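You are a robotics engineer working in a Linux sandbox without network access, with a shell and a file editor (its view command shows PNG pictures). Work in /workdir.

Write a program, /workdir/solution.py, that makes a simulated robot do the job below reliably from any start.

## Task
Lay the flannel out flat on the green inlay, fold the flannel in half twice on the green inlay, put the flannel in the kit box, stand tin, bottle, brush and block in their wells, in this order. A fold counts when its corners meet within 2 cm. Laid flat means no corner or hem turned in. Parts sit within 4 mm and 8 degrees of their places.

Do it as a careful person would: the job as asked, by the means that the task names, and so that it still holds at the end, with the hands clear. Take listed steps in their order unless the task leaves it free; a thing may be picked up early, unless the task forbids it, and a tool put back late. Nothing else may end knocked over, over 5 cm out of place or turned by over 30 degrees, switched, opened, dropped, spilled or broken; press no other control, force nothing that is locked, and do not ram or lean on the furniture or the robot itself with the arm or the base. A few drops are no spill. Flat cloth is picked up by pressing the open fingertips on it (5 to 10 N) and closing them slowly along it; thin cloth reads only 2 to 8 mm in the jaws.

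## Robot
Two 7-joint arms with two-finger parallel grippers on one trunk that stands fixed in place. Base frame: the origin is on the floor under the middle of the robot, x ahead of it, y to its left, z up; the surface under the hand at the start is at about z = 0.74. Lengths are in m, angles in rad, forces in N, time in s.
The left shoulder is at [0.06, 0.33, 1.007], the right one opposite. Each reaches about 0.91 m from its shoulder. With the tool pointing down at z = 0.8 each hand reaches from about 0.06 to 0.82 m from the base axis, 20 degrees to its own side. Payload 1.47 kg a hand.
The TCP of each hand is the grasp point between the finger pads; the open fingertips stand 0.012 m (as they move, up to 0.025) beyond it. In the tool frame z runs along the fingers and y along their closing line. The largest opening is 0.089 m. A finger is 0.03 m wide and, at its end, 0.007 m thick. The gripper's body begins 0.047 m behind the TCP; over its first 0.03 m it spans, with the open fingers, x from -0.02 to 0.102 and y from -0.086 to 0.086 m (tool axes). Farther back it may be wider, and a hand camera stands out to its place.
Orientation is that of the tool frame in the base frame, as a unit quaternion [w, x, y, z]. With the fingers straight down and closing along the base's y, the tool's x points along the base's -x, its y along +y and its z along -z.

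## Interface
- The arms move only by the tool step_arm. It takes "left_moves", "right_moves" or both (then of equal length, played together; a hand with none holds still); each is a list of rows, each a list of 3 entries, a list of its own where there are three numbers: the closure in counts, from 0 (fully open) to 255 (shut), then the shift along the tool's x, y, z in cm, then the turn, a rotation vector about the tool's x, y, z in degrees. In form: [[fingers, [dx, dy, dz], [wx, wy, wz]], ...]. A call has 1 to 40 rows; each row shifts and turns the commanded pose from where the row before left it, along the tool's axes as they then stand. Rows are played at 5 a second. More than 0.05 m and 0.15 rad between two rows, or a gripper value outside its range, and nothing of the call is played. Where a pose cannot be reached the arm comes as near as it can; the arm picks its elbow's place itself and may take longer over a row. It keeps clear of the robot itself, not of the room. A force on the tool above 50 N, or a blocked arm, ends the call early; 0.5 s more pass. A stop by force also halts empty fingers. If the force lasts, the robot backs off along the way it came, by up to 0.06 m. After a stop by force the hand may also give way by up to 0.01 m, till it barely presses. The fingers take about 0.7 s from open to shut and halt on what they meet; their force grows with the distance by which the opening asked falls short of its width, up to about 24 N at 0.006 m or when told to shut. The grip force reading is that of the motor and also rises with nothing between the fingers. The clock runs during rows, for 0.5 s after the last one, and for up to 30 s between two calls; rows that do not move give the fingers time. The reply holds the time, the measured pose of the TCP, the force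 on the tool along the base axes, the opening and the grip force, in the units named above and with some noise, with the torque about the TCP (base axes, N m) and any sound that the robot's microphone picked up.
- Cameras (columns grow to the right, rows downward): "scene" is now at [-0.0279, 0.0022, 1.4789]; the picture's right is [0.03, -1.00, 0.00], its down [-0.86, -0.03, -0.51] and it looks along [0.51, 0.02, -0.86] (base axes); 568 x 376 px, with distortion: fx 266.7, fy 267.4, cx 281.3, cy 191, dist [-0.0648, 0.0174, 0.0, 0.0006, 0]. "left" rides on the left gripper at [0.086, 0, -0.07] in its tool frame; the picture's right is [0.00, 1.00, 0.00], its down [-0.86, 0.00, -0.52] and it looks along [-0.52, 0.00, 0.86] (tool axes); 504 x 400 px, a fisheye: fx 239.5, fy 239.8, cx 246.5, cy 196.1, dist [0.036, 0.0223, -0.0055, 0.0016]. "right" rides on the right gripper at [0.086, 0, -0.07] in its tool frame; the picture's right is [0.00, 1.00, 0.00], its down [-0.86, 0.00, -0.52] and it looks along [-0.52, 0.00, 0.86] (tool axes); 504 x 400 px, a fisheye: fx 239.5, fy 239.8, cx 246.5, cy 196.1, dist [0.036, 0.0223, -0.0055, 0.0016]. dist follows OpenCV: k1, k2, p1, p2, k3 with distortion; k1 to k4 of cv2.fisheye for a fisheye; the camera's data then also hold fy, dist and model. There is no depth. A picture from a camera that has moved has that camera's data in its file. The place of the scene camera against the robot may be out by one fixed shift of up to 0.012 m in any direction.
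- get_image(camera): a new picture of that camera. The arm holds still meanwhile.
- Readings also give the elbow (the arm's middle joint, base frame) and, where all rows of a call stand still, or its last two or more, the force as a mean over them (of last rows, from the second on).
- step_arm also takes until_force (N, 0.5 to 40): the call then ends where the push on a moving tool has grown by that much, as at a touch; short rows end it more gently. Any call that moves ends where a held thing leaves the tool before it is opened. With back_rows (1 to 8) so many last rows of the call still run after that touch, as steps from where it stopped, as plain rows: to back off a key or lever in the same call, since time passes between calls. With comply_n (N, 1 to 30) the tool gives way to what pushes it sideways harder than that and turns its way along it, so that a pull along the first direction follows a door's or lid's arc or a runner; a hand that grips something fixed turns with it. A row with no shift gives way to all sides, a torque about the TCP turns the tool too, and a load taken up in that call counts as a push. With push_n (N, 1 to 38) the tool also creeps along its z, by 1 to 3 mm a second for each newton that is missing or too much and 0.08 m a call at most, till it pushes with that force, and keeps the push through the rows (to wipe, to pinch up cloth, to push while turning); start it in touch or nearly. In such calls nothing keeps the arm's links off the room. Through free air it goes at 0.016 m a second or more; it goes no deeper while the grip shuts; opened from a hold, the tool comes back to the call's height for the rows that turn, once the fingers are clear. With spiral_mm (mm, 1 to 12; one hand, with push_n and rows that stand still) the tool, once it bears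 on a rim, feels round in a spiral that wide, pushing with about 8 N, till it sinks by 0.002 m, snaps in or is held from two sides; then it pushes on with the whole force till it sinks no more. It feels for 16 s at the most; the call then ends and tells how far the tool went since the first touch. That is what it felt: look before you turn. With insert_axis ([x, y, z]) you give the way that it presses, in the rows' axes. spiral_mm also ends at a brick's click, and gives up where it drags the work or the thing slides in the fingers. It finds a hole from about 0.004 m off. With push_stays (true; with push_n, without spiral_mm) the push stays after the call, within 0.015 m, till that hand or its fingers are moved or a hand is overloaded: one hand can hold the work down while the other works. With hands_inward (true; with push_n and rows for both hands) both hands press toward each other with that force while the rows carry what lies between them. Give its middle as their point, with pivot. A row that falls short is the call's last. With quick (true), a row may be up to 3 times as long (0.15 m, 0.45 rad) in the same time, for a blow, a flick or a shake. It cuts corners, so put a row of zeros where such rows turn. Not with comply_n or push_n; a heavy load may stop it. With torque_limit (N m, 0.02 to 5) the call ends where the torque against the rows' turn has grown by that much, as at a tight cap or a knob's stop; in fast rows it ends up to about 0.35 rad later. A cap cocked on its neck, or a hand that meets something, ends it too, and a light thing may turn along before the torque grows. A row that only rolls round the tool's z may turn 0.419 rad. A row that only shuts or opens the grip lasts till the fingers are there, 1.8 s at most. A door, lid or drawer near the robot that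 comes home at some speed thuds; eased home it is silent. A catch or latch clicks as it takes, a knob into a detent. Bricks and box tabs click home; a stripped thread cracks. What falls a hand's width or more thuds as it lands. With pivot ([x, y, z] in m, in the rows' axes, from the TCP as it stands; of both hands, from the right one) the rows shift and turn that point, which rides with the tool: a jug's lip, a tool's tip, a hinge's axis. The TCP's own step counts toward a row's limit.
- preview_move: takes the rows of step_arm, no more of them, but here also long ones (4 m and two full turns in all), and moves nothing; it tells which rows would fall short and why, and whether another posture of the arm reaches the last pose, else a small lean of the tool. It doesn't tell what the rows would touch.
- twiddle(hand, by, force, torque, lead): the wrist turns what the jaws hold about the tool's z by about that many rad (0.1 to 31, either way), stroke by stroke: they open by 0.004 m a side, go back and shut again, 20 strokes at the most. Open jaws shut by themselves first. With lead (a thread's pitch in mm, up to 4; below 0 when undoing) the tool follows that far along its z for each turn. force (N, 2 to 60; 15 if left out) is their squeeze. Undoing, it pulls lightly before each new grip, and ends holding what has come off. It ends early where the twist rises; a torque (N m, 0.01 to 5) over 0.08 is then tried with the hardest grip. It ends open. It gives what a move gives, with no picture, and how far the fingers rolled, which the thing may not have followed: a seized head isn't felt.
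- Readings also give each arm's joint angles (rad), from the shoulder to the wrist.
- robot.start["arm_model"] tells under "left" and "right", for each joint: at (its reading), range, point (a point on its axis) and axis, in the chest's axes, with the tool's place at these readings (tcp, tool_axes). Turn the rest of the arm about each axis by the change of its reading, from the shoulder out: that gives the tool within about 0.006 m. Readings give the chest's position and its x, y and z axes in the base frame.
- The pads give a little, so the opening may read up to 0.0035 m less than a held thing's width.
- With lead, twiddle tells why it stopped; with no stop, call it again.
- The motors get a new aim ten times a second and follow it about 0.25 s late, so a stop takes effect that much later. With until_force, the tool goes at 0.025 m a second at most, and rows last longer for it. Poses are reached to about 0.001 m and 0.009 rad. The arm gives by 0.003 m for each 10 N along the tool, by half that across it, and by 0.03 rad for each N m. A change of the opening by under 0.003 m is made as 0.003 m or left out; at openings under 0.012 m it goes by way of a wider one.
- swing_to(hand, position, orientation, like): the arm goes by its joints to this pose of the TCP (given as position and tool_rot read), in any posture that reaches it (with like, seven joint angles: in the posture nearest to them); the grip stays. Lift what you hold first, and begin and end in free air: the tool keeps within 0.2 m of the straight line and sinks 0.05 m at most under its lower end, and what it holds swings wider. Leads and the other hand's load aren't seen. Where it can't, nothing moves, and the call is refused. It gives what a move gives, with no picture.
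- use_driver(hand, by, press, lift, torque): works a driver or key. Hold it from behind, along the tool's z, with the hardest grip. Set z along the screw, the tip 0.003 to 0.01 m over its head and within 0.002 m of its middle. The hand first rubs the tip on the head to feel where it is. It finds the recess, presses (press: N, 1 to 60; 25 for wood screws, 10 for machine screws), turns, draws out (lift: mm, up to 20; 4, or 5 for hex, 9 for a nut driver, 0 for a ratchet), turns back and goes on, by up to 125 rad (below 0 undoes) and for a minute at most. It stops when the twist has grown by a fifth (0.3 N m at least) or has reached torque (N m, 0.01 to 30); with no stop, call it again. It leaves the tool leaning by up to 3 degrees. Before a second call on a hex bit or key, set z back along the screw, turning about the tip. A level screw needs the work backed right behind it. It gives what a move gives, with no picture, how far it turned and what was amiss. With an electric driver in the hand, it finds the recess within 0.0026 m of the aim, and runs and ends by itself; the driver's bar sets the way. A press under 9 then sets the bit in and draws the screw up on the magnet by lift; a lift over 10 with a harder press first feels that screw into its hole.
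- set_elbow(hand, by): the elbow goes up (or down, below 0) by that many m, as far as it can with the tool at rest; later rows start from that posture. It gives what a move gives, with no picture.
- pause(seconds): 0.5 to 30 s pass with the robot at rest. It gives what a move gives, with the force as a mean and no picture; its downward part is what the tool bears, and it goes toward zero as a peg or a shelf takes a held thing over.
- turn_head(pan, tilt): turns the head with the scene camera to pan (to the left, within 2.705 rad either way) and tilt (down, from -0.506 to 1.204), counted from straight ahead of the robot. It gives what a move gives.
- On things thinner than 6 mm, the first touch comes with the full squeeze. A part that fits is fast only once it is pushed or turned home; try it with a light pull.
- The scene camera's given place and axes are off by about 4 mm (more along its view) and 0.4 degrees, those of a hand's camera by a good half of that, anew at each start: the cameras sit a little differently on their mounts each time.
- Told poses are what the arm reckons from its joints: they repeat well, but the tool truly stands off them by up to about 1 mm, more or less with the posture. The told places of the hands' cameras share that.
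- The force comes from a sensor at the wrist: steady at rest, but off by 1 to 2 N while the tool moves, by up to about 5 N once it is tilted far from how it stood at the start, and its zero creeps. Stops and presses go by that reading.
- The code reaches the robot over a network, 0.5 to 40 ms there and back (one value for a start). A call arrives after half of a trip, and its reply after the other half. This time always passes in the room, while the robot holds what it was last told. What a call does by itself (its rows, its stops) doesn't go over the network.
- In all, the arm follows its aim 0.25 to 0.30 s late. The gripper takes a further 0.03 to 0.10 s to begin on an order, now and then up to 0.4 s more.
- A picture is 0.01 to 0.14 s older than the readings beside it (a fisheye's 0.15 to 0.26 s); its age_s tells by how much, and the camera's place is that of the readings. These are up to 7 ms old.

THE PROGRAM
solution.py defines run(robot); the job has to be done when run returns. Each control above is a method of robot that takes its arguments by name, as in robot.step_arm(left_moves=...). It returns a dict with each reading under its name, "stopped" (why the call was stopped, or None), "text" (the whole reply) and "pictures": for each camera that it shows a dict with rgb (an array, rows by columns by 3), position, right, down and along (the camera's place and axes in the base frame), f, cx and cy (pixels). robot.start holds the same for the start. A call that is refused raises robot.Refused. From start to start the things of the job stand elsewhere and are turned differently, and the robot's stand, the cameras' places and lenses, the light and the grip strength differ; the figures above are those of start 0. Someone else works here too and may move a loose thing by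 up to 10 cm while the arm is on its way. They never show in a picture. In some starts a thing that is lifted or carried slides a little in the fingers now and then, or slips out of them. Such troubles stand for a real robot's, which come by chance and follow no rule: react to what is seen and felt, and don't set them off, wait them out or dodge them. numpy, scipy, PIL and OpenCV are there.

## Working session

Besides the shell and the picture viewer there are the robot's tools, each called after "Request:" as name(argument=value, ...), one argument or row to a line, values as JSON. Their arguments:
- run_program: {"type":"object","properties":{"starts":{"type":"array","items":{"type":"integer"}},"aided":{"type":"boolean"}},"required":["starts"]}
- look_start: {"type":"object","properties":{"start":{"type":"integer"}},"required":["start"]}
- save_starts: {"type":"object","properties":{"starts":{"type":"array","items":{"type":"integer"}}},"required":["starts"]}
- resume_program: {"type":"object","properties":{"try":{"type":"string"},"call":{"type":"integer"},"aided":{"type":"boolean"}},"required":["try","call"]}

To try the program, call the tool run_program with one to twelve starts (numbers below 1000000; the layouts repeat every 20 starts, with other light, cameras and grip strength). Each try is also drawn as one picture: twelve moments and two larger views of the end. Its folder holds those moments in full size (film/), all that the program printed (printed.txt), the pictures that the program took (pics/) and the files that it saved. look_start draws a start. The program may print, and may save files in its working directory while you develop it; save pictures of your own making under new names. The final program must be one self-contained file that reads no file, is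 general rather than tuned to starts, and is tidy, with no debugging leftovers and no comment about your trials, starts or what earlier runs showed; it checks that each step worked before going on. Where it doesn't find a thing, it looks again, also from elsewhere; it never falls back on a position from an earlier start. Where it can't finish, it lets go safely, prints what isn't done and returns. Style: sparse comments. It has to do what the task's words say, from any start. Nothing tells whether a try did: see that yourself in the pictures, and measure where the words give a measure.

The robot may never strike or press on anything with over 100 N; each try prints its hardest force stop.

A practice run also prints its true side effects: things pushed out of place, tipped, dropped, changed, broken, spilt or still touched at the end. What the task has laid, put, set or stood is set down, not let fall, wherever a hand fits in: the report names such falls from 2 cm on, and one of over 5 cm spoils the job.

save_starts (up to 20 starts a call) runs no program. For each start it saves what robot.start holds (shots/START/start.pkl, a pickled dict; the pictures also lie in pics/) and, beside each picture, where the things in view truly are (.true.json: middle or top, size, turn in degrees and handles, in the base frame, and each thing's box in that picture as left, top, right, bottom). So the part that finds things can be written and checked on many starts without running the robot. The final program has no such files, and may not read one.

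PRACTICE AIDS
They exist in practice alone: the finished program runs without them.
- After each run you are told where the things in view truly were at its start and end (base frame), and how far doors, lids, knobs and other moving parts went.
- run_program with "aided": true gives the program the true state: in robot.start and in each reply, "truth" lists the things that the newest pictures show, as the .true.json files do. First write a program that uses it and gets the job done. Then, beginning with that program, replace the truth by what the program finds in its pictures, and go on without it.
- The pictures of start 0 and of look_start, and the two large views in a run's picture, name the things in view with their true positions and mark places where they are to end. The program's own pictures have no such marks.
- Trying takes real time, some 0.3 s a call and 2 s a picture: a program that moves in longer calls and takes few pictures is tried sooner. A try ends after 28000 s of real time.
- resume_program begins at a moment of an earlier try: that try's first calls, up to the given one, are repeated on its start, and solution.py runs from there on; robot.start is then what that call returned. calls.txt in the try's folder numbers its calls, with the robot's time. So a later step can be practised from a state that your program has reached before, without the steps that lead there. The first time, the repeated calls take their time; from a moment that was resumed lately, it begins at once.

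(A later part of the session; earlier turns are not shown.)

```bash
cd /workdir; cat dev/param.py; cat dev/z2.py; wc -l src/*.py
```

```text
P.update(W=0.062,c=0.108,stop=0.024,n=6,up=0.008,lay=[(-0.115,0.095),(-0.05,0.062),(-0.012,0.041),(0.012,0.028),(0.014,0.014)],open=0.066,lstay=1,fence=(0.053,0.032))
# transfer variants from a twice-folded moment
P=dict(run='048_start47',W=0.0866,c=0.106,F=10,stop=0.0135,n=9,up=0,lay=[(-0.115,0.095),(-0.05,0.06),(-0.025,0.035),(-0.008,0.014)],open=0.078,lf=7,box=True,fence=None,froll=-4,fF=4,lstay=0,shut=0.0,stay=0,half=0.066)
exec(open('/workdir/dev/param.py').read())
def cor(tag,rig=None,cams=('left',)):
    for c in cams if rig else (): snap(rig,c,tag)
    f=true('flannel')
    if not f: log(tag,None); return
    C=np.array(f['own_corners']); log('C',tag,'xy %.0f'%(1e3*max(norm((a-b)[:2]) for a in C for b in C)),np.round(1e3*(C-(0,0,.74))).astype(int).tolist(),'top',f['top_z'],[rig.width(h) for h in HANDS] if rig else ''); return C
def into_box(self, shape):
    global LAY_IN_BOX
    LAY_IN_BOX=P['lay']
    hands, quad = self.hands, Quad(shape)
    k = quad.facing(toward(180))
    e = unit(quad.corners[k] - quad.corners[k - 3])
    back = across(e)
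    mid=quad.middles[k] + P['c'] * unit(quad.mid - quad.middles[k])
    poses={h: hands.pose(h, mid + SIDES[h] * P['half'] * e, 0.006, bearing(SIDES[h] * e), -SIDES[h] * APART * e) for h in HANDS}
    def way(hold, pinch=None):
        return self.way_to_box(hold, hold.mid + 0.04 * back, [hands.pair(hold, hold.mid + 0.02 * back, 0.09, hold.angle)], pinch)
    way(Hold(poses, APART), poses)
    W=P['W']; hands.hover(poses,W); C0=cor('before')
    hands.descend(poses,W); stay={h:back for h in HANDS} if P['stay'] else None
    if P['up']:
        hands.press(HANDS,[W,W,W,*np.linspace(W,P['stop'],P['n'])],P['F'],stay); hands.lift(HANDS,P['up'],rest=1); now=hands.poses()
        self.rig.move(hands.ways([hands.raised(now,0.0,P['shut'])]+[hands.raised(now,0.03)]*2))
    else:
        hands.press(HANDS,[W,W,W,*np.linspace(W,P['stop'],P['n']),0],P['F'],stay); hands.lift(HANDS,0.04,rest=1)
    C1=cor('pinched',self.rig,HANDS); log('along',np.round(1e3*(C1-C0)[:,:2]@-back))
    if not P['box']:
        hands.unpinch(HANDS,stay,widths=loosening(W)); return
    hold = Hold(hands.poses(), APART); hold.span -= 0.002
    carry, lay, onward = way(hold)
    hands.go(carry,0.04); 
    hands.go(lay[:-1],0.025); hands.go(lay[-1:],0.02,until_force=12); cor('laid',self.rig)
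    hands.press(HANDS, loosening(P['open']), P['lf'], {h: -P['lstay']*onward for h in HANDS})
    hands.lift(HANDS,0.08); STATE['on']=onward
def fence(self,shape,on):
    hands,quad,box=self.hands,Quad(shape),self.scene.box
    left=across(on); corner=quad.corners[np.argmax(quad.outward@(left-on))]
    near=shape.line[np.abs((shape.line-corner)@left+0.02)<0.02]
    u=max((near@on).min()-0.003,box.world(Box.BAY)@on-0.083); w0,w1=P['fence']
    spot=(u+w0/2)*on+(corner@left-0.015)*left
    poses={'left':hands.pose('left',spot,0.013,bearing(left),P['froll']*on)}
    log('fence',spot,corner,hands.hover(poses,w0))
    hands.descend(poses,w0); cor('fence0',self.rig)
    hands.press(['left'],[w0,w0,*np.linspace(w0,w1,8),w1],P['fF'],{'left':-on}); cor('fence1',self.rig)
    hands.lift(['left'],0.06)
def run(robot):
    rig,t,sc=boot2(robot,P['run']); fl=Flannel(sc); log(P)
    shape=fl.overview(np.array([0.485,0.15]),0.26,0.006)
    into_box(fl,shape)
    if P['box']: shape=fl.overview(sc.box.world(Box.BAY),0.3,0.012); cor('box'); fl.is_in_box(shape)
    if P['box'] and P['fence']:
        fence(fl,shape,STATE['on']); shape=fl.overview(sc.box.world(Box.BAY),0.3,0.012); cor('fenced')
    elif not P['box']: shape=fl.overview(shape.mid,0.26,0.006); cor('end')
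    print(*[l for l in open('log.txt') if not l.startswith(('#','   ','{'))],sep='')
Pincers.holding=lambda s,hands=HANDS:all(s.rig.opening[h]<0.016 and s.rig.width(h)>0.0007 for h in hands)
    78 src/00_head.py
    67 src/10_cam.py
    50 src/20_kin.py
   245 src/30_rig.py
   223 src/40_table.py
    92 src/50_cloth.py
   110 src/60_box.py
   232 src/70_things.py
   149 src/72_scene.py
   278 src/75_stow.py
   261 src/80_pincers.py
   638 src/85_flannel.py
    32 src/90_run.py
  2455 total
```

```bash
cd /workdir; cat src/80_pincers.py
```

```text
TIP = 0.025
PINCH, WIDE, WIDEST = 0.04, 0.062, 0.0866
ONE_LAYER, TWO_LAYERS = 0.0012, 0.0031
CLOSING = [PINCH, PINCH, PINCH, 0.031, 0.022, 0.0135, 0, 0]
OPENING = [0, 0, 0.014, 0.022, 0.03, 0.038, 0.046, 0.046]
SQUARING = [0.048, 0.048, *np.linspace(0.048, 0.02, 9), 0.02]


def loosening(opening):
    return [0] * 7 + [*np.linspace(0.014, opening, 9), opening, opening]


def low_edge(R):
    """Where along their width leaning fingertips bear on the table."""
    return -0.015 * float(np.clip(12 * R[2, 0], -1, 1))


class Hold:
    """Two pinches on the flannel, and how the hands stand to the line from the right one to the left one."""

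    def __init__(self, poses, apart=0.0):
        self.apart = apart
        self.edge = {h: low_edge(R) for h, (_, R) in poses.items()}
        left, right = ((poses[h][0] + poses[h][1] @ (self.edge[h], 0, TIP))[:2] for h in HANDS)
        self.mid, self.angle, self.span = (left + right) / 2, bearing(left - right), norm(left - right)
        self.turn = {h: aim_of(R)[0] - self.angle for h, (_, R) in poses.items()}


class Pincers:
    """Pinches cloth up, carries it and lets it go, with one hand or both."""

    def __init__(self, scene):
        self.scene, self.table, self.rig = scene, scene.table, scene.rig

    def pose(self, hand, xy, z, heading, lean=(0.0, 0.0), edge=None):
        """The tool pose with the fingertips at a height over a place; near the table both are equally high."""
        def place(R):
            x = low_edge(R) if edge is None else edge
            return at(xy, self.table.z + z + 0.015 * abs(R[2, 0]) + x * R[2, 0]) - R @ (x, 0, TIP)

        if z < 0.02:
            try:
                return self.rig.reach(hand, place, heading, lean, toward(heading))
            except Unreachable:
                pass
        p, R = self.rig.reach(hand, place, heading, lean)
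        if z < 0.005 and abs(R[2, 1]) > 0.11:
            raise Unreachable
        return p, R

    def pair(self, hold, mid, z, angle, roll=0.0, sway=0.0):
        """Both hands' poses in a hold, their wrists leaning ahead by roll and to the left by sway."""
        e = toward(angle)
        return {h: self.pose(h, mid + SIDES[h] * e * hold.span / 2, z, angle + hold.turn[h],
                             roll * across(e) - (SIDES[h] * hold.apart + sway) * e, hold.edge[h]) for h in HANDS}

    def glide(self, hold, start, end, sway=0.0):
        """Stages between two stations (middle, height, angle, roll) of a hold."""
        steps = end[0] - start[0], end[1] - start[1], wrap(end[2] - start[2]), end[3] - start[3]
        n = int(max(norm(steps[0]) / 0.1, abs(steps[1]) / 0.12, abs(steps[2]) / 11)) + 1
        return [self.pair(hold, *(old + u * step for old, step in zip(start, steps)), sway) for u in np.arange(1, n + 1) / n]

    def hoist(self, hold, path):
        """Stages that lift the cloth and take it to the first station of a path."""
        up = (hold.mid, 0.17, hold.angle, 0.0)
        return [self.pair(hold, hold.mid, 0.09, hold.angle), self.pair(hold, *up), *self.glide(hold, up, path[0])]

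    def along(self, hold, path):
        return [self.pair(hold, *station) for station in path]

    def choose(self, paths, pinches=(None,), apart=0.0, widest=None):
        """The first path that the hands can follow from one of some pinches (None: the present one), and its number."""
        margins = [0.006] if any(pinches) else [0.002, -0.006]
        for margin, path, (k, pinch) in itertools.product(margins, paths, enumerate(pinches)):
            hold = Hold(pinch or self.poses(), apart)
            try:
                stages = self.hoist(hold, path) + self.along(hold, path)
                if widest:
                    hold.span = widest
                    stages[-len(path):] = self.along(hold, path)
            except Unreachable:
                continue
            if self.feasible(stages, pinch, margin):
                return path, k
        return None, None

    def poses(self):
        return {h: (self.rig.place(h), self.rig.axes(h)) for h in HANDS}

    def raised(self, poses, height, opening=None):
        return {h: (p + UP * height, R, opening) for h, (p, R) in poses.items()}

    def ways(self, stages):
        return {h: [stage[h] for stage in stages] for h in stages[0]}

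    def clearance(self, hand, q, opening):
        points, radii = self.rig.balls(hand, q, opening)
        return np.min(self.scene.distance(points[2:]) - radii[2:])

    def feasible(self, stages, start=None, margin=0.006):
        """Whether the arms can go through the stages, from where they are or from some poses."""
        if start and not self.fits(start):
            return False
        q = {h: self.rig.joints(h) for h in HANDS}
        q.update({h: self.rig.posture(h, *pose) for h, pose in (start or {}).items()})
        if any(joints is None for joints in q.values()):
            return False
        state = start and {h: (*pose, PINCH) for h, pose in {**self.poses(), **start}.items()}
        poses = self.rig.route(self.ways(stages), start=state)
        return self.rig.rehearse(poses, q, self.clearance)[0] > margin

    def holding(self, hands=HANDS):
        return all(self.rig.opening[h] == 0 and self.rig.width(h) > 0.0007 for h in hands)

    def go(self, stages, step=0.035, **options):
        """Carry the cloth through the stages; tells whether it is still held at their end."""
        if not self.feasible(stages, margin=-0.009):
            return False
        stopped = self.rig.move(self.ways(stages), step, 0.1, **options)
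        return not stopped and self.rig.arrived(self.ways(stages)) and self.holding(stages[0])

    def hover(self, poses, opening=PINCH):
        ways = self.ways([self.raised(poses, 0.09, opening)])
        if self.rig.fly(ways, drift=0.3):
            return True
        if len(poses) == 2:
            self.table.park()
            return all(self.rig.fly({h: ways[h]}, drift=0.3) for h in ('right', 'left'))
        return False

    def fits(self, poses):
        """Whether the open fingers stand clear of the box and the things."""
        fingers = finger_balls(PINCH)
        return all(np.min(self.scene.distance(p + fingers[:, :3] @ R.T) - fingers[:, 3]) > 0.012 for p, R in poses.values())

    def press(self, hands, openings, force, staying=None):
        """Keep the fingertips on the table with a force while the jaws move.

        A hand with a direction in staying goes that way by as much as each of its fingers closes.
        """
        moves = {}
        for hand in hands:
            way = self.rig.axes(hand).T @ at((staying or {}).get(hand, (0, 0)), 0) * 100
            widths = np.maximum(np.r_[self.rig.opening[hand], openings], 0.003)
            shifts = [way * (old - new) / 2 + 100 * UP * (fingertip(old) - fingertip(new)) for old, new in zip(widths, widths[1:])]
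            moves[hand + '_moves'] = [[counts(w), shift.tolist(), [0, 0, 0]] for w, shift in zip(openings, shifts)]
            self.rig.opening[hand] = openings[-1]
        self.rig.call('step_arm', push_n=force, **moves)

    def wipe(self, hand, out):
        """Press and open the jaws, so that one finger stays while the other one slides outward."""
        side = np.sign(self.rig.axes(hand)[:2, 1] @ out)
        widths = np.r_[0.014, 0.014, np.linspace(0.014, 0.08, 9), 0.08]
        rows = [[counts(new), [0, 50 * side * (new - old), 100 * (fingertip(old) - fingertip(new))], [0, 0, 0]]
                for old, new in zip(widths, widths[1:])]
        self.rig.opening[hand] = widths[-1]
        self.rig.call('step_arm', push_n=6, **{hand + '_moves': rows})
        self.lift([hand], 0.09)

    def lift(self, hands, height, **options):
        self.rig.move({h: [(self.rig.place(h) + UP * height, None)] for h in hands}, **options)

    def rise(self, hands, aside=None):
        """Lift the hands off cloth that they pressed, and open them wide if it clings."""
        rig = self.rig
        ways = {h: [(rig.place(h) + at((aside or {}).get(h, (0, 0)), 0.02), None)] for h in hands}
        if aside and rig.move(ways, 0.012, until_force=9):
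            rig.grip({h: 0.06 for h in hands}, rest=3)
        self.lift(hands, 0.08)

    def descend(self, poses, opening):
        self.rig.move(self.ways([self.raised(poses, 0.03, opening), self.raised(poses, fingertip(opening) - TIP)]), 0.03)

    def gather(self, tries):
        """Push two layers up into one tall ridge, at one set of poses after the other until the jaws feel both."""
        for poses in tries:
            self.descend(poses, WIDEST)
            self.press(HANDS, [WIDEST] * 3 + [*np.linspace(WIDEST, 0.0135, 9), 0], 10)
            self.lift(HANDS, 0.04, rest=1)
            if min(map(self.rig.width, HANDS)) > 0.0025:
                return True
            self.unpinch(HANDS, widths=loosening(WIDEST))
        return False

    def bunch(self, poses):
        """Push a stack of layers up into a ridge, and shut the jaws on it once they are off the table."""
        self.descend(poses, WIDE)
        self.press(HANDS, [WIDE, WIDE, *np.linspace(WIDE, 0.024, 6)], 10)
        self.lift(HANDS, 0.008, rest=1)
        now = self.poses()
        self.rig.move(self.ways([self.raised(now, 0.0, 0.0)] + [self.raised(now, 0.03)] * 2))
        if min(map(self.rig.width, HANDS)) > 0.0022:
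            return True
        self.unpinch(HANDS, widths=loosening(0.08))
        return False

    def pinch(self, tries, force, taken=None, staying=None):
        """Pinch at one set of poses after the other, until each hand holds cloth and passes the test taken."""
        todo, refusals = list(tries[0]), 0
        for poses in tries:
            poses = {h: poses[h] for h in todo}
            self.descend(poses, PINCH)
            self.press(todo, CLOSING, force, staying)
            self.lift(todo, 0.04, rest=3)
            todo = [h for h in todo if self.rig.width(h) < ONE_LAYER or (taken and not taken(h))]
            if not todo:
                return True
            refused = [h for h in todo if self.holding([h])]
            self.unpinch(refused, staying)
            refusals += bool(refused)
            if refusals > 2:
                break
        return False

    def unpinch(self, hands, staying=None, widths=OPENING):
        """Put a pinch back and smooth it out."""
        if hands:
            self.lift(hands, self.table.z + TIP + 0.006 - min(self.rig.place(h)[2] for h in hands), step=0.012)
            self.press(hands, widths, 6, staying)
            self.lift(hands, 0.03)

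    def release(self, hands=HANDS, onward=(0.0, 0.0)):
        """Open a little and lift the hands away."""
        self.rig.move({h: [(None, None, 0.022), (None, None), (self.rig.place(h) + at(onward, 0.03), None),
                           (self.rig.place(h) + at(onward, 0.1), None)] for h in hands})

    def abandon(self, home):
        """Bring whatever is still held back over the inlay, lower it and let go."""
        rig, z = self.rig, self.table.z
        hands = [h for h in HANDS if self.holding([h])]
        for hand in HANDS:
            if hand not in hands and rig.place(hand)[2] < z + 0.1:
                self.release([hand])
        if not hands:
            return

        def middle():
            return np.mean([rig.place(h) for h in hands], 0)

        def is_down():
            return middle()[2] < z + 0.12 and self.table.on_inlay(middle())

        try:
            if len(hands) == 2:
                hold = Hold(self.poses(), 15.0 * (norm(rig.place('left') - rig.place('right')) < 0.2))
                high = (hold.mid, 0.3, hold.angle, 0)
                path = [(home + (x, -0.03), height, 90, 0) for x, height in ((-0.14, 0.3), (-0.14, 0.16), (0.0, 0.09), (0.1, 0.015))]
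                self.go([self.pair(hold, hold.mid, 0.02, hold.angle)] if is_down() else [
                    self.pair(hold, *high), *self.glide(hold, high, path[0]), *self.along(hold, path)])
            else:
                hand, p = hands[0], middle()
                self.table.park(*set(HANDS) - {hand})
                heading, side = aim_of(rig.axes(hand))[0], np.array([0, SIDES[hand]])
                spots = [(p, 0.02)] if is_down() else [(p, 0.42), (home - 0.1 * side, 0.42), (home + 0.1 * side, 0.03)]
                self.go([{hand: self.pose(hand, xy[:2], height, heading)} for xy, height in spots])
        except Unreachable:
            pass
        if not is_down():
            shifts = [at(xy, z + height) - middle() for xy, height in ((middle(), 0.33), (home, 0.33), (home + (0.05, 0), 0.06))]
            rig.move({h: [(rig.place(h) + shift, None) for shift in shifts] for h in hands}, 0.03)
        self.release(hands)
```

```bash
cd /workdir; cat src/85_flannel.py | head -520
```

```text
CORNER = 0.024
HOOK = 0.0115
EDGE = 0.02
APART = 15.0
# Ways of the fingertips while they lay hanging cloth down: distance along the table, and height.
LAY_FOLD = [(-0.24, 0.175), (-0.24, 0.147), (-0.225, 0.135), (-0.15, 0.122), (-0.08, 0.08), (-0.025, 0.033), (0.0, 0.008)]
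LAY_IN_BOX = [(-0.115, 0.095), (-0.05, 0.06), (-0.016, 0.035), (0.004, 0.014)]
PATIENCE = 1500
FLIPS = [(0, 0), (0, 180), (180, 0), (180, 180)]


def fold_path(mid, angle, roll, scale=1.0):
    """The path that lays two hanging halves down with their fold at a place."""
    return [(mid + u * toward(angle - 90), scale * z, angle, roll * ramp(u, -0.2, -0.025)) for u, z in LAY_FOLD]


def ridge(a, b):
    """Pairs of spots to pinch just within two hems, each pair a little deeper."""
    return [(a - inset * unit(a - b), b + inset * unit(a - b)) for inset in (0.013, 0.018, 0.024)]


class Flannel:
    """Lays the flannel flat, folds it twice and puts it in the box."""

    def __init__(self, scene):
        self.scene, self.table, self.rig = scene, scene.table, scene.rig
        self.hands = Pincers(scene)
        self.home = self.work_place()
        self.let_go_at, self.thick = [], []

    def work_place(self):
        """The middle of the flat flannel: as near to the right hand as the things beside the inlay allow."""
        edge = np.array([(x, -SIDE / 2, self.table.z + 0.02) for x in np.linspace(-0.17, 0.19, 19)])
        for dy in np.arange(-0.03, 0.0701, 0.01):
            home = self.table.mid + (np.clip(0.47 - self.table.mid[0], -0.06, -0.01), dy)
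            if self.scene.distance(edge + at(home, 0)).min() > 0.055:
                break
        return home

    def see(self, hand, xy, height=0.42, thickness=0.003):
        """The silhouette from straight above a place, and whether all of it shows."""
        for heading in (0, -90 * SIDES[hand], 90 * SIDES[hand]):
            cam = self.table.view(hand, xy - 0.1 * height * toward(heading), height, heading, 10.0, 0.04)
            if cam:
                mask, known = cloth_plan(self.table, cam, thickness)
                if mask.sum() * self.table.grid.cell ** 2 < 0.002:
                    break
                return Shape(self.table.grid, mask), not (grow(mask, 2) & ~known).any()
        return None, False

    def overview(self, xy=None, height=0.42, thickness=0.003):
        """The whole silhouette, looked for in other places too if it isn't at the expected one."""
        spots = [self.home if xy is None else xy, self.table.mid + (0, 0.15), self.scene.box.mid, self.table.mid]
        for spot in spots:
            for _ in range(3):
                hand = 'left' if spot[1] > self.table.low[1] + 0.08 else 'right'
                self.table.park(*set(HANDS) - {hand})
                shape, whole = self.see(hand, spot, height, thickness)
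                if shape is None:
                    break
                if whole and norm(shape.mid - spot) < 0.25 * height:
                    return shape
                spot, height = shape.mid, 0.46
            if shape:
                return shape
        raise Trouble('the flannel is not to be seen')

    def closer(self, shape, hand, tip):
        """The silhouette and a tip of it as a hovering hand sees them; no tip if it has gone."""
        mask, known = cloth_plan(self.table, self.table.look(hand))
        near = known & (np.linalg.norm(self.table.grid.xy - tip, axis=-1) < 0.09)
        if not (mask & near).any():
            return shape, None
        shape = Shape(self.table.grid, largest(np.where(near, mask, shape.mask)))
        for places, reach in (([place for place, _, _ in shape.tips(155)], 0.03), (shape.line, 0.02)):
            seen = min(places, key=lambda place: norm(place - tip), default=tip + 1)
            if norm(seen - tip) < reach:
                return shape, seen
        return shape, None

    def unmoved(self, shape, poses, thickness=0.003):
        """Whether the hovering hands see the flannel where it was."""
        for hand, (p, _) in poses.items():
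            mask, known = cloth_plan(self.table, self.table.look(hand), thickness)
            near = known & (np.linalg.norm(self.table.grid.xy - p[:2], axis=-1) < 0.11)
            if shrink((mask ^ shape.mask) & near, round(650 * thickness)).sum() * self.table.grid.cell ** 2 > 0.00015:
                return False
        return True

    def pinch_tips(self, shape, tips, offsets, headings, share, **options):
        """Pinch the flannel at some offsets from its tips, as seen from close by."""
        def poses(deeper):
            spots = {h: shape.pinch_near(tips[h] + offsets[h], across(toward(headings[h])), PINCH, share) for h in tips}
            return {h: self.hands.pose(h, xy + deeper * unit(shape.mid - xy), 0.004, headings[h]) for h, xy in spots.items()}

        tips = dict(tips)
        if not self.hands.hover(poses(0.0)):
            return False
        for hand in tips:
            shape, tips[hand] = self.closer(shape, hand, tips[hand])
            if tips[hand] is None:
                return False
        return self.hands.pinch([poses(deeper) for deeper in (0.0, 0.005, 0.011, 0.018)], 8, **options)

    def is_thin(self, hand):
        return self.rig.width(hand) < TWO_LAYERS

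    def draw_out(self, shape, tips):
        """Hang the flannel from the first thin tip that the left hand can take and draw it out across the inlay."""
        hands, way = self.hands, toward(58)
        start = self.home + (-0.12, -0.16)
        for (tip, inward, _), skew, flip in itertools.product(tips, (0, 20, -20), (0, 180)):
            heading = bearing(-inward) + flip + skew
            try:
                pinch = {'left': hands.pose('left', tip + 0.02 * inward, 0.004, heading)}
                stages = [hands.raised(pinch, 0.2)] + [
                    {'left': hands.pose('left', start + u * way, z, 58 + flip + skew)}
                    for u, z in ((0.0, 0.445), (0.13, 0.36), (0.39, 0.045), (0.45, 0.011))]
            except Unreachable:
                continue
            if abs(wrap(heading - self.rig.azimuth('left', tip))) < 160 and hands.feasible(stages, pinch):
                taken = self.is_thin if len(self.thick) < 2 else None
                if not self.pinch_tips(shape, {'left': tip}, {'left': 0.0}, {'left': heading}, 0.62, taken=taken):
                    self.thick.append(tip)
                    return False
                self.thick = []
                return hands.go(stages, 0.04)
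        return False

    def over_edge(self, end, drop, width):
        """Paths that let hanging cloth down before the table and draw it over the edge, which unrolls its corners."""
        edge, paths = self.table.low[0] - EDGE, []
        for shift in (0.0, -0.04, -0.08, 0.04):
            def place(x):
                return np.array([x, end[1] + shift * np.clip((end[0] - x) / (end[0] - edge), 0, 1)])

            flank = np.array([at(place(x) - (0, width / 2), self.table.z + 0.01) for x in np.linspace(edge, end[0], 20)])
            if shift > 0 or self.scene.distance(flank).min() > 0.015:
                stations = [(edge - 0.04, drop + 0.06, 1), (edge - 0.04, drop - 0.05, 1), (edge + 0.35 * drop, 0.55 * drop, 0.7),
                            (min(edge + drop, end[0] - 0.06), 0.25 * drop, 0.3), (end[0] - 0.028, 0.028, 0), (end[0], 0.006, 0)]
                paths += [[(place(x), z, 90, roll * share) for x, z, share in stations] for roll in (10, 28)]
        return paths

    def paths(self, end, side, drop=0.29, width=SIDE):
        """Paths that lay hanging cloth out to an end, ahead (side 1) or toward the robot, the best first."""
        shoulder = self.rig.chain['right'].point[0]
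        farthest = shoulder[0] + np.sqrt(0.79 ** 2 - (end[1] - 0.13 - shoulder[1]) ** 2)
        run = np.array([np.clip(end[0] - side * (drop + 0.14), 0.24, farthest) - end[0], 0.0])
        way = [(1.0, drop + 0.075), (0.98, drop + 0.02), (0.55, drop - 0.055), (0.3, 0.42 * drop), (0.08, 0.022), (0.0, 0.005)]
        flat = [[(end + share * u * run, z, 90, 0.0) for u, z in way] for share in (1.0, 0.85)]
        return self.over_edge(end, drop, width) + flat if side > 0 else flat

    def hang_and_lay(self, paths, widest):
        """Lift what both hands hold, take up the slack between them and lay it out."""
        hands, rig = self.hands, self.rig
        hold = Hold(hands.poses())
        span = hold.span - 0.01
        widest = max(widest, hold.span)
        path = hands.choose(paths, widest=widest)[0]
        hold.span = span
        if path is None or not hands.go(hands.hoist(hold, path), 0.04, rest=2):
            return False
        before, hold.span = norm(rig.place('left') - rig.place('right')), widest
        rig.move(hands.ways(hands.along(hold, path[:1])), 0.02, until_force=2.0)
        hold.span = span + norm(rig.place('left') - rig.place('right')) - before - 0.002
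        if not hands.holding() or not hands.go(hands.along(hold, path)):
            return False
        self.let_go_at = [rig.place(h)[:2] for h in HANDS]
        return True

    def spread_end(self, side):
        middle = np.clip(0.46 + 0.08 * side, self.table.mid[0] - 0.055, self.table.mid[0] + 0.05)
        return np.array([middle + side * 0.113, self.home[1]])

    def spread(self, shape, tips, inward, headings, side):
        """Hang the flannel from the ends of a hem, lay it out and smooth those corners outward."""
        hands = self.hands
        taken = self.is_thin if shape.area < 0.55 * SIDE ** 2 else None
        if not self.pinch_tips(shape, tips, {h: CORNER * inward[h] for h in HANDS}, headings, 0.5, staying=inward, taken=taken):
            return False
        if not self.hang_and_lay(self.paths(self.spread_end(side), side), SIDE - 0.02):
            return False
        hands.press(HANDS, [0] + OPENING, 5, {h: 0.5 * unit((-side, -SIDES[h])) for h in HANDS})
        hands.rise(HANDS)
        return True

    def likely_corners(self, shape):
        """The tips of a heap, first those that are near and look right-angled at any scale."""
        def cost(tip):
            misfit = sum(abs(shape.cover(tip[0], radius) - 0.24) for radius in (0.03, 0.06, 0.09))
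            held = any(norm(tip[0] - spot) < 0.12 for spot in self.let_go_at)
            return misfit + 0.5 * tip[0][0] + 0.2 * held + sum(norm(tip[0] - spot) < 0.07 for spot in self.thick)

        return sorted(shape.tips(), key=cost)

    def shoulders(self, shape, held):
        """Places on the hems that run from the far tip of a drawn-out flannel, short of where they turn into its flanks."""
        reach = np.linalg.norm(shape.line - held, axis=1)
        far = shape.line[np.argmax(reach)]
        aside = (shape.line - held) @ across(unit(far - held))
        usable = (np.linalg.norm(shape.line - far, axis=1) > 0.11) & (reach > reach.max() - 0.15)
        found = []
        for side in (1, -1):
            score = np.where(usable & (side * aside > 0), side * aside + 0.45 * reach, 0)
            shoulder = shape.line[np.argmax(score)]
            if score.any():
                found.append((side * aside[np.argmax(score)], shape.nearest(shoulder + 0.008 * unit(far - shoulder))))
        return [place for _, place in sorted(found, key=lambda pair: -pair[0])]

    def open_heap(self, shape):
        """Draw the flannel out by a corner, take a hem across from it, and spread it between the two."""
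        hands = self.hands
        tips = self.likely_corners(shape)
        for last in (False, True):
            if not self.draw_out(shape, tips):
                return False
            held = self.rig.place('left')[:2]
            views = (self.table.view('right', held + offset, 0.34, -45, 0.0, 0.04) for offset in ((-0.11, -0.33), (-0.1, -0.38)))
            cam = next(filter(None, views), None)
            mask = cloth_plan(self.table, cam)[0] if cam else None
            if cam is None or mask.sum() < 500:
                return False
            shape = Shape(self.table.grid, mask)
            tips = sorted(shape.tips(150), key=lambda tip: -norm(tip[0] - held))
            if last or not tips or norm(tips[0][0] - held) > 0.32:
                break
            hands.release(['left'], 0.02 * toward(58))
            self.table.park('right')
        end = np.array([np.clip(0.57, self.table.mid[0] + 0.07, self.table.mid[0] + 0.17), self.home[1] + 0.03])
        paths = self.paths(end, 1, 0.31, 0.37)
        for tip in self.shoulders(shape, held):
            heading = self.second_heading(tip, paths)
            if heading is not None and self.pinch_tips(shape, {'right': tip}, {'right': 0.0}, {'right': heading}, 0.55):
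                if self.hang_and_lay(paths, 0.35):
                    hands.release(HANDS, (0.02, 0.0))
                    return True
                break
        return False

    def second_heading(self, tip, paths):
        """How the right hand can pinch a tip, so that both hands can then lay the flannel out."""
        hands, options = self.hands, {}
        for heading in bearing(self.rig.place('left')[:2] - tip) + np.array([0, 180]):
            try:
                options[heading] = {'left': hands.poses()['left'], 'right': hands.pose('right', tip, 0.004, heading)}
            except Unreachable:
                pass
        path, k = hands.choose(paths, options.values(), widest=0.35)
        return path and list(options)[k]

    def hems(self, shape, quad):
        """Pairs of tips that look like the two ends of one hem, the likeliest first."""
        corners = [(shape.nearest(corner), unit(quad.mid - corner), 90 + 2500 * gap) for corner, gap in zip(quad.corners, quad.gaps)]
        tips = shape.tips(130) if shape.area < 0.75 * SIDE ** 2 else []
        tips += [corner for corner in corners if all(norm(corner[0] - tip[0]) > 0.03 for tip in tips)]
        found = []
        for a, b in itertools.combinations(tips, 2):
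            length, bulge = norm(a[0] - b[0]), shape.bulge(a[0], b[0])
            held = sum(norm(end[0] - spot) < 0.07 for end in (a, b) for spot in self.let_go_at)
            if 0.23 < length < 0.335 and bulge < 0.04 and (held < 2 or shape.area > 0.8 * SIDE ** 2):
                cost = 8 * abs(length - SIDE + 0.004) + 6 * bulge + (abs(a[2] - 92) + abs(b[2] - 92)) / 200 + 0.2 * held
                found.append((cost, a, b))
        return [(a, b) for _, a, b in sorted(found, key=lambda hem: hem[0])]

    def plan_spread(self, shape, hems, sides=(1, -1)):
        """The first hem that the hands can take and lay out to one of some sides, as the arguments of spread."""
        hands = self.hands
        for ends in hems:
            for a, b in sorted((ends, ends[::-1]), key=lambda pair: pair[1][0][1] - pair[0][0][1]):
                e = unit(a[0] - b[0])
                side = 1 if across(e) @ (shape.mid - a[0]) > 0 else -1
                if side not in sides or abs(wrap(bearing(e) - 90)) > 115:
                    continue
                tips, inward, options = {'left': a[0], 'right': b[0]}, {}, []
                for hand, (_, _, angle) in zip(HANDS, (a, b)):
                    slant = np.radians(np.clip(angle, 50, 90) / 2)
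                    inward[hand] = side * across(e) * np.sin(slant) - SIDES[hand] * e * np.cos(slant)
                for skew, flips in itertools.product((0, 20, -20), FLIPS):
                    headings = {h: bearing(-inward[h]) + flip + skew * (h == 'right') for h, flip in zip(HANDS, flips)}
                    try:
                        wide, shut = ({h: hands.pose(h, tips[h] + depth * inward[h], 0.004, headings[h]) for h in HANDS}
                                      for depth in (CORNER, CORNER + PINCH / 2))
                    except Unreachable:
                        continue
                    if max(abs(wrap(headings[h] - self.rig.azimuth(h, tips[h]))) for h in HANDS) < 160 and hands.fits(wide):
                        options.append((headings, shut))
                path, k = hands.choose(self.paths(self.spread_end(side), side), [shut for _, shut in options], widest=SIDE - 0.02)
                if path:
                    return tips, inward, options[k][0], side
        return None

    def pull(self, shape, spots, slide):
        """Press the flannel at two spots and slide the fingers apart; tells whether the hands could."""
        hands = self.hands
        orders = sorted((spots, spots[::-1]), key=lambda ends: ends[1][1] - ends[0][1])
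        for apart, turns, ends in itertools.product((0, 12, 22), itertools.product((90, -90, 0, 180), repeat=2), orders):
            e = unit(ends[0] - ends[1])
            if e[1] < -0.3:
                continue
            try:
                down, out, off = ({h: hands.pose(h, xy + SIDES[h] * by * e, 0.003, bearing(e) + twist, apart * toward(-90 * SIDES[h]))
                                   for h, xy, twist in zip(HANDS, ends, turns)} for by in (0, slide, slide + 0.012))
            except Unreachable:
                continue
            if hands.feasible([out, hands.raised(off, 0.02), hands.raised(off, 0.09)], down):
                if hands.hover(down, 0.0) and self.unmoved(shape, down):
                    self.rig.move(hands.ways([down]), 0.03)
                    self.rig.move(hands.ways([down] * 3 + [out] * 3), 0.003, push_n=5)
                    hands.rise(HANDS, {h: 0.012 * SIDES[h] * e for h in HANDS})
                return True
        return False

    def slack_lines(self, shape):
        """Lines along which the flannel falls short, as (how much, spots at the ends), in the order to pull them."""
        quad = Quad(shape)
        tips = np.array([shape.nearest(corner) for corner in quad.corners])
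        corners = tips - 0.026 * quad.outward
        middles = np.array([shape.nearest(middle) for middle in quad.middles])
        lines = [(SIDE - quad.sides[k], corners[[k, k - 3]]) for k in range(4)]
        for a, b in (middles[::2], middles[1::2]):
            lines.append((SIDE - 0.002 - norm(a - b), np.array([a + 0.02 * unit(b - a), b + 0.02 * unit(a - b)])))
        lines = sorted((line for line in lines if line[0] > 0.0095), key=lambda line: -line[0])
        spans = np.linalg.norm(tips[:2] - tips[2:], axis=1)
        if np.ptp(spans) > 0.007:
            k = np.argmin(spans)
            ends = np.where(quad.gaps[:, None] < 0.009, tips - 0.014 * quad.outward, corners)[k::2]
            lines.append((max(1.1 * (quad.diagonals[1 - k] - quad.diagonals[k]) - 0.007, 0.001), ends))
        return lines

    def stretch(self, shape):
        """Pull out pleats and slant, along each line for as long as that helps."""
        def same(a, b):
            return min(norm(a - b), norm(a - b[::-1])) < 0.09

        done = []
        for _ in range(8):
            lines = [line for line in self.slack_lines(shape) if not any(same(line[1], spots) for spots in done)]
            if not lines or not self.is_open(shape) or Quad(shape).blunt > HOOK + 0.002:
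                break
            lack, spots = lines[0]
            if any(self.pull(shape, spots + inward * (shape.mid - spots.mean(0)), lack / 2 + 0.004) for inward in (0, 0.35)):
                shape = self.overview()
            if any(same(spots, ends) and left > 0.65 * lack for left, ends in self.slack_lines(shape)):
                done.append(spots)
                if lack > 0.025 or len(done) > 1:
                    break
        return shape

    def wipe_open(self, shape, quad, k):
        """Pin the flannel with one finger while the other one wipes a turned-in corner outward."""
        hands, out = self.hands, quad.outward[k]
        start = quad.corners[k] - (0.022 + 2 * max(quad.gaps[k], 0.012)) * out
        for hand, by in itertools.product(HANDS if start[1] > self.home[1] else HANDS[::-1], (90, -90)):
            try:
                down = {hand: hands.pose(hand, start, 0.003, bearing(out) + by, 2 * out)}
            except Unreachable:
                continue
            p, R = down[hand]
            self.table.park(*set(HANDS) - {hand})
            if abs(wrap(bearing(out) + by - self.rig.azimuth(hand, start))) < 150 and hands.feasible(
                    [{hand: (p + at(0.035 * out, 0), R, 0.08)}], down):
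                if hands.hover(down, 0.014) and self.unmoved(shape, down):
                    self.rig.move(hands.ways([down]), 0.03)
                    hands.wipe(hand, out)
                return

    def wipe_corners(self, shape, places):
        """Wipe the corners at some places, each for as long as it helps."""
        quad = Quad(shape)
        for place in places:
            for _ in range(3):
                before = quad.gaps[quad.corner_at(place)]
                self.wipe_open(shape, quad, quad.corner_at(place))
                shape = self.overview()
                quad = Quad(shape)
                if not 0.008 < quad.gaps[quad.corner_at(place)] < before - 0.003:
                    break
        return shape

    def suspects(self, quad):
        """The corners that seem to be turned in, or whose hem does, the worst first."""
        lack = quad.gaps + 0.7 * np.maximum(SIDE - 0.011 - np.minimum(quad.sides, np.roll(quad.sides, 1)), 0)
        return [quad.corners[k] for k in np.argsort(-lack) if lack[k] > 0.0085]

    def turn_over(self, shape, place):
        """Lay the flannel on its other face, where what was turned under at a corner can be wiped open."""
        quad = Quad(shape)
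        k = quad.corner_at(place)
        for hem in sorted((k, k - 1), key=lambda i: -abs(quad.middles[i][0] - quad.mid[0])):
            a, b = sorted((shape.nearest(0.27 * quad.corners[(hem + i) % 4] + 0.73 * quad.corners[(hem + j) % 4])
                           for i, j in ((0, -1), (1, 2))), key=lambda end: -end[1])
            side = -1 if across(a - b) @ (quad.mid - a) > 0 else 1
            end = self.spread_end(-side) + (side * 0.226, 0)
            if self.drape(shape, ridge(a, b), self.paths(end, side, 0.21), (0.02 * side, 0)):
                self.let_go_at = [self.rig.place(h)[:2] for h in HANDS]
                shape = self.overview()
                quad = Quad(shape)
                trailing = np.argsort(side * quad.corners[:, 0])[:2]
                blunt = [i for i in trailing if quad.gaps[i] > 0.008]
                return self.wipe_corners(shape, quad.corners[blunt or trailing])
            shape = self.overview()
            if not self.is_open(shape):
                break
        return shape

    def fetch(self, shape):
        """Take the flannel up by its middle, to lay it anew on the inlay."""
        hands, grid = self.hands, self.table.grid
        hand = 'left' if shape.mid[1] > self.table.low[1] + 0.1 else 'right'
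        inside = np.minimum(ndimage.distance_transform_edt(shape.mask) * grid.cell, 0.03)[shape.mask]
        spots = grid.xy[shape.mask]
        level = np.minimum(self.scene.distance(np.c_[spots, np.full(len(spots), self.table.z + Box.RIM)]), 0.022)
        spot = spots[np.argmax(inside + level - 0.02 * np.linalg.norm(spots - shape.mid, axis=1))]
        for heading in self.rig.azimuth(hand, spot) + np.array([0, 60, -60, 120, -120]):
            over, down, high = ({hand: hands.pose(hand, spot, z, heading)} for z in (0.034, 0.021, 0.2))
            if hands.feasible([hands.raised(over, 0.05), high], over) and hands.hover(over):
                self.rig.move(hands.ways([over]), 0.03)
                self.rig.move(hands.ways([down, hands.raised(down, -0.02)]), 0.005, until_force=4)
                hands.pinch([{hand: hands.poses()[hand]}] * 2, 8)
                hands.go([high])
                return

    def is_open(self, shape):
        quad = Quad(shape)
        on_inlay = all(self.table.on_inlay(corner, -0.008) for corner in quad.corners)
        return on_inlay and shape.area > 0.7 * SIDE ** 2 and quad.sides.min() > 0.215 and quad.blunt < 0.06

    def is_flat(self, shape, leeway=1.0):
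        quad = Quad(shape)
        misfits = np.abs(quad.sides - SIDE).max(), quad.blunt, quad.stray, np.ptp(quad.diagonals)
        return np.all(np.less(misfits, leeway * np.array([0.014, 0.009, 0.012, 0.02])))

    def smooth(self, shape):
        """Wipe open what is turned in on top, and pull out the pleats."""
        if Quad(shape).blunt < HOOK:
            shape = self.stretch(shape)
        quad = Quad(shape)
        if shape.area > 0.82 * SIDE ** 2 and quad.blunt > 0.0085:
            shape = self.wipe_corners(shape, quad.corners[quad.gaps > max(0.0085, 0.6 * quad.blunt)])
            if Quad(shape).blunt < min(HOOK, quad.blunt - 0.003):
                shape = self.stretch(shape)
        return shape

    def flatten(self, shape):
        """Work the flannel until it lies flat and square; gives its silhouette."""
        spreads = remedies = failures = 0
        while self.rig.now['t'] < PATIENCE:
            try:
                plan = None
                if self.is_open(shape):
                    shape = self.smooth(shape)
                    if self.is_open(shape) and self.is_flat(shape, 1 + 0.08 * remedies):
                        return shape
                    remedies += 1
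                if self.is_open(shape) and shape.area > 0.82 * SIDE ** 2:
                    quad, spreads = Quad(shape), 0
                    sound = [(a, b) for a, b in self.hems(shape, quad) if max(a[2], b[2]) < 118 and norm(a[0] - b[0]) > 0.28]
                    plan = remedies % 2 and self.plan_spread(shape, sound, [1])
                    if not plan:
                        shape = self.turn_over(shape, (self.suspects(quad) or quad.corners)[0])
                if not plan and failures < 2 and shape.area > (0.42, 0.6, 9)[spreads] * SIDE ** 2:
                    plan = self.plan_spread(shape, self.hems(shape, Quad(shape)))
                spreads = spreads + 1 if plan else 0
                if plan:
                    done = self.spread(shape, *plan)
                elif failures < 4 and self.table.on_inlay(shape.mid, 0.04):
                    done = self.open_heap(shape)
                else:
                    done = self.fetch(shape)
            except Unreachable:
                done = False
            failures = 0 if done else (failures + 1) % 5
            if not done:
                self.hands.abandon(self.home)
            shape = self.overview()
        raise Trouble('the flannel does not lie flat')

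    def drape(self, shape, spots, paths, onward, double=False):
        """Pinch a ridge up between two spots, lay the flannel along one of some paths, and let it go."""
        hands, e, options = self.hands, unit(np.subtract(*spots[0])), []
        apart = APART if double else 0.0
        for flips in [(0, 180)] if double else FLIPS:
            try:
                options.append([{h: hands.pose(h, xy, 0.003, bearing(e) + flip, -SIDES[h] * apart * e)
                                 for h, xy, flip in zip(HANDS, ends, flips)} for ends in spots])
            except Unreachable:
                pass
        path, k = hands.choose(paths, [tries[0] for tries in options], apart)
        if path is None:
            return False
        ready = hands.hover(options[k][0], WIDEST if double else PINCH) and self.unmoved(shape, options[k][0], 0.003 + 0.002 * double)
        if ready and (hands.gather(options[k]) if double else hands.pinch(options[k], 9)):
            hold, path = Hold(hands.poses(), apart), hands.choose(paths, apart=apart)[0]
            if path and hands.go(hands.hoist(hold, path), 0.03, rest=2) and hands.go(hands.along(hold, path), 0.028):
                hands.release(HANDS, onward)
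                return True
        hands.abandon(self.home)
        return False

    def fold_once(self, shape):
        quad = Quad(shape)
        k = quad.facing(toward(88))
        ends = quad.middles[[k, k - 2]] + 0.004 * across(unit(quad.middles[k] - quad.mid))
        mid, onward = self.home + (0.01, 0) + 0.06 * toward(-65), toward(-65)
        self.drape(shape, ridge(*ends), [fold_path(mid, 25, 15)], 0.02 * onward)
        return self.overview(mid - 0.06 * onward, 0.42, 0.005)

    def fold_twice(self, shape):
        quad = Quad(shape)
        k = min(np.argsort(quad.sides)[2:], key=lambda side: -quad.middles[side] @ toward(115))
        e = across(unit(quad.middles[k - 1] - quad.middles[k - 3]))
        e *= np.sign(e @ toward(115))
        hem, fold = (quad.middles[i] + 0.001 * across(e) for i in (k, k - 2))
        spots = [(hem - inset * e, fold + 0.013 * e) for inset in (0.015, 0.01)]
        mid = np.array([max(0.52, self.table.low[0] + 0.17), self.home[1] - 0.05])
        if self.drape(shape, spots, [fold_path(mid, 90, roll, 0.83) for roll in (30, 22, 12, 0)], (0.02, 0), True):
            self.pat(mid + (0.036, 0), toward(90))
        return self.overview(mid - (0.035, 0), 0.26, 0.006)

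    def astride(self, mid, e, z):
```

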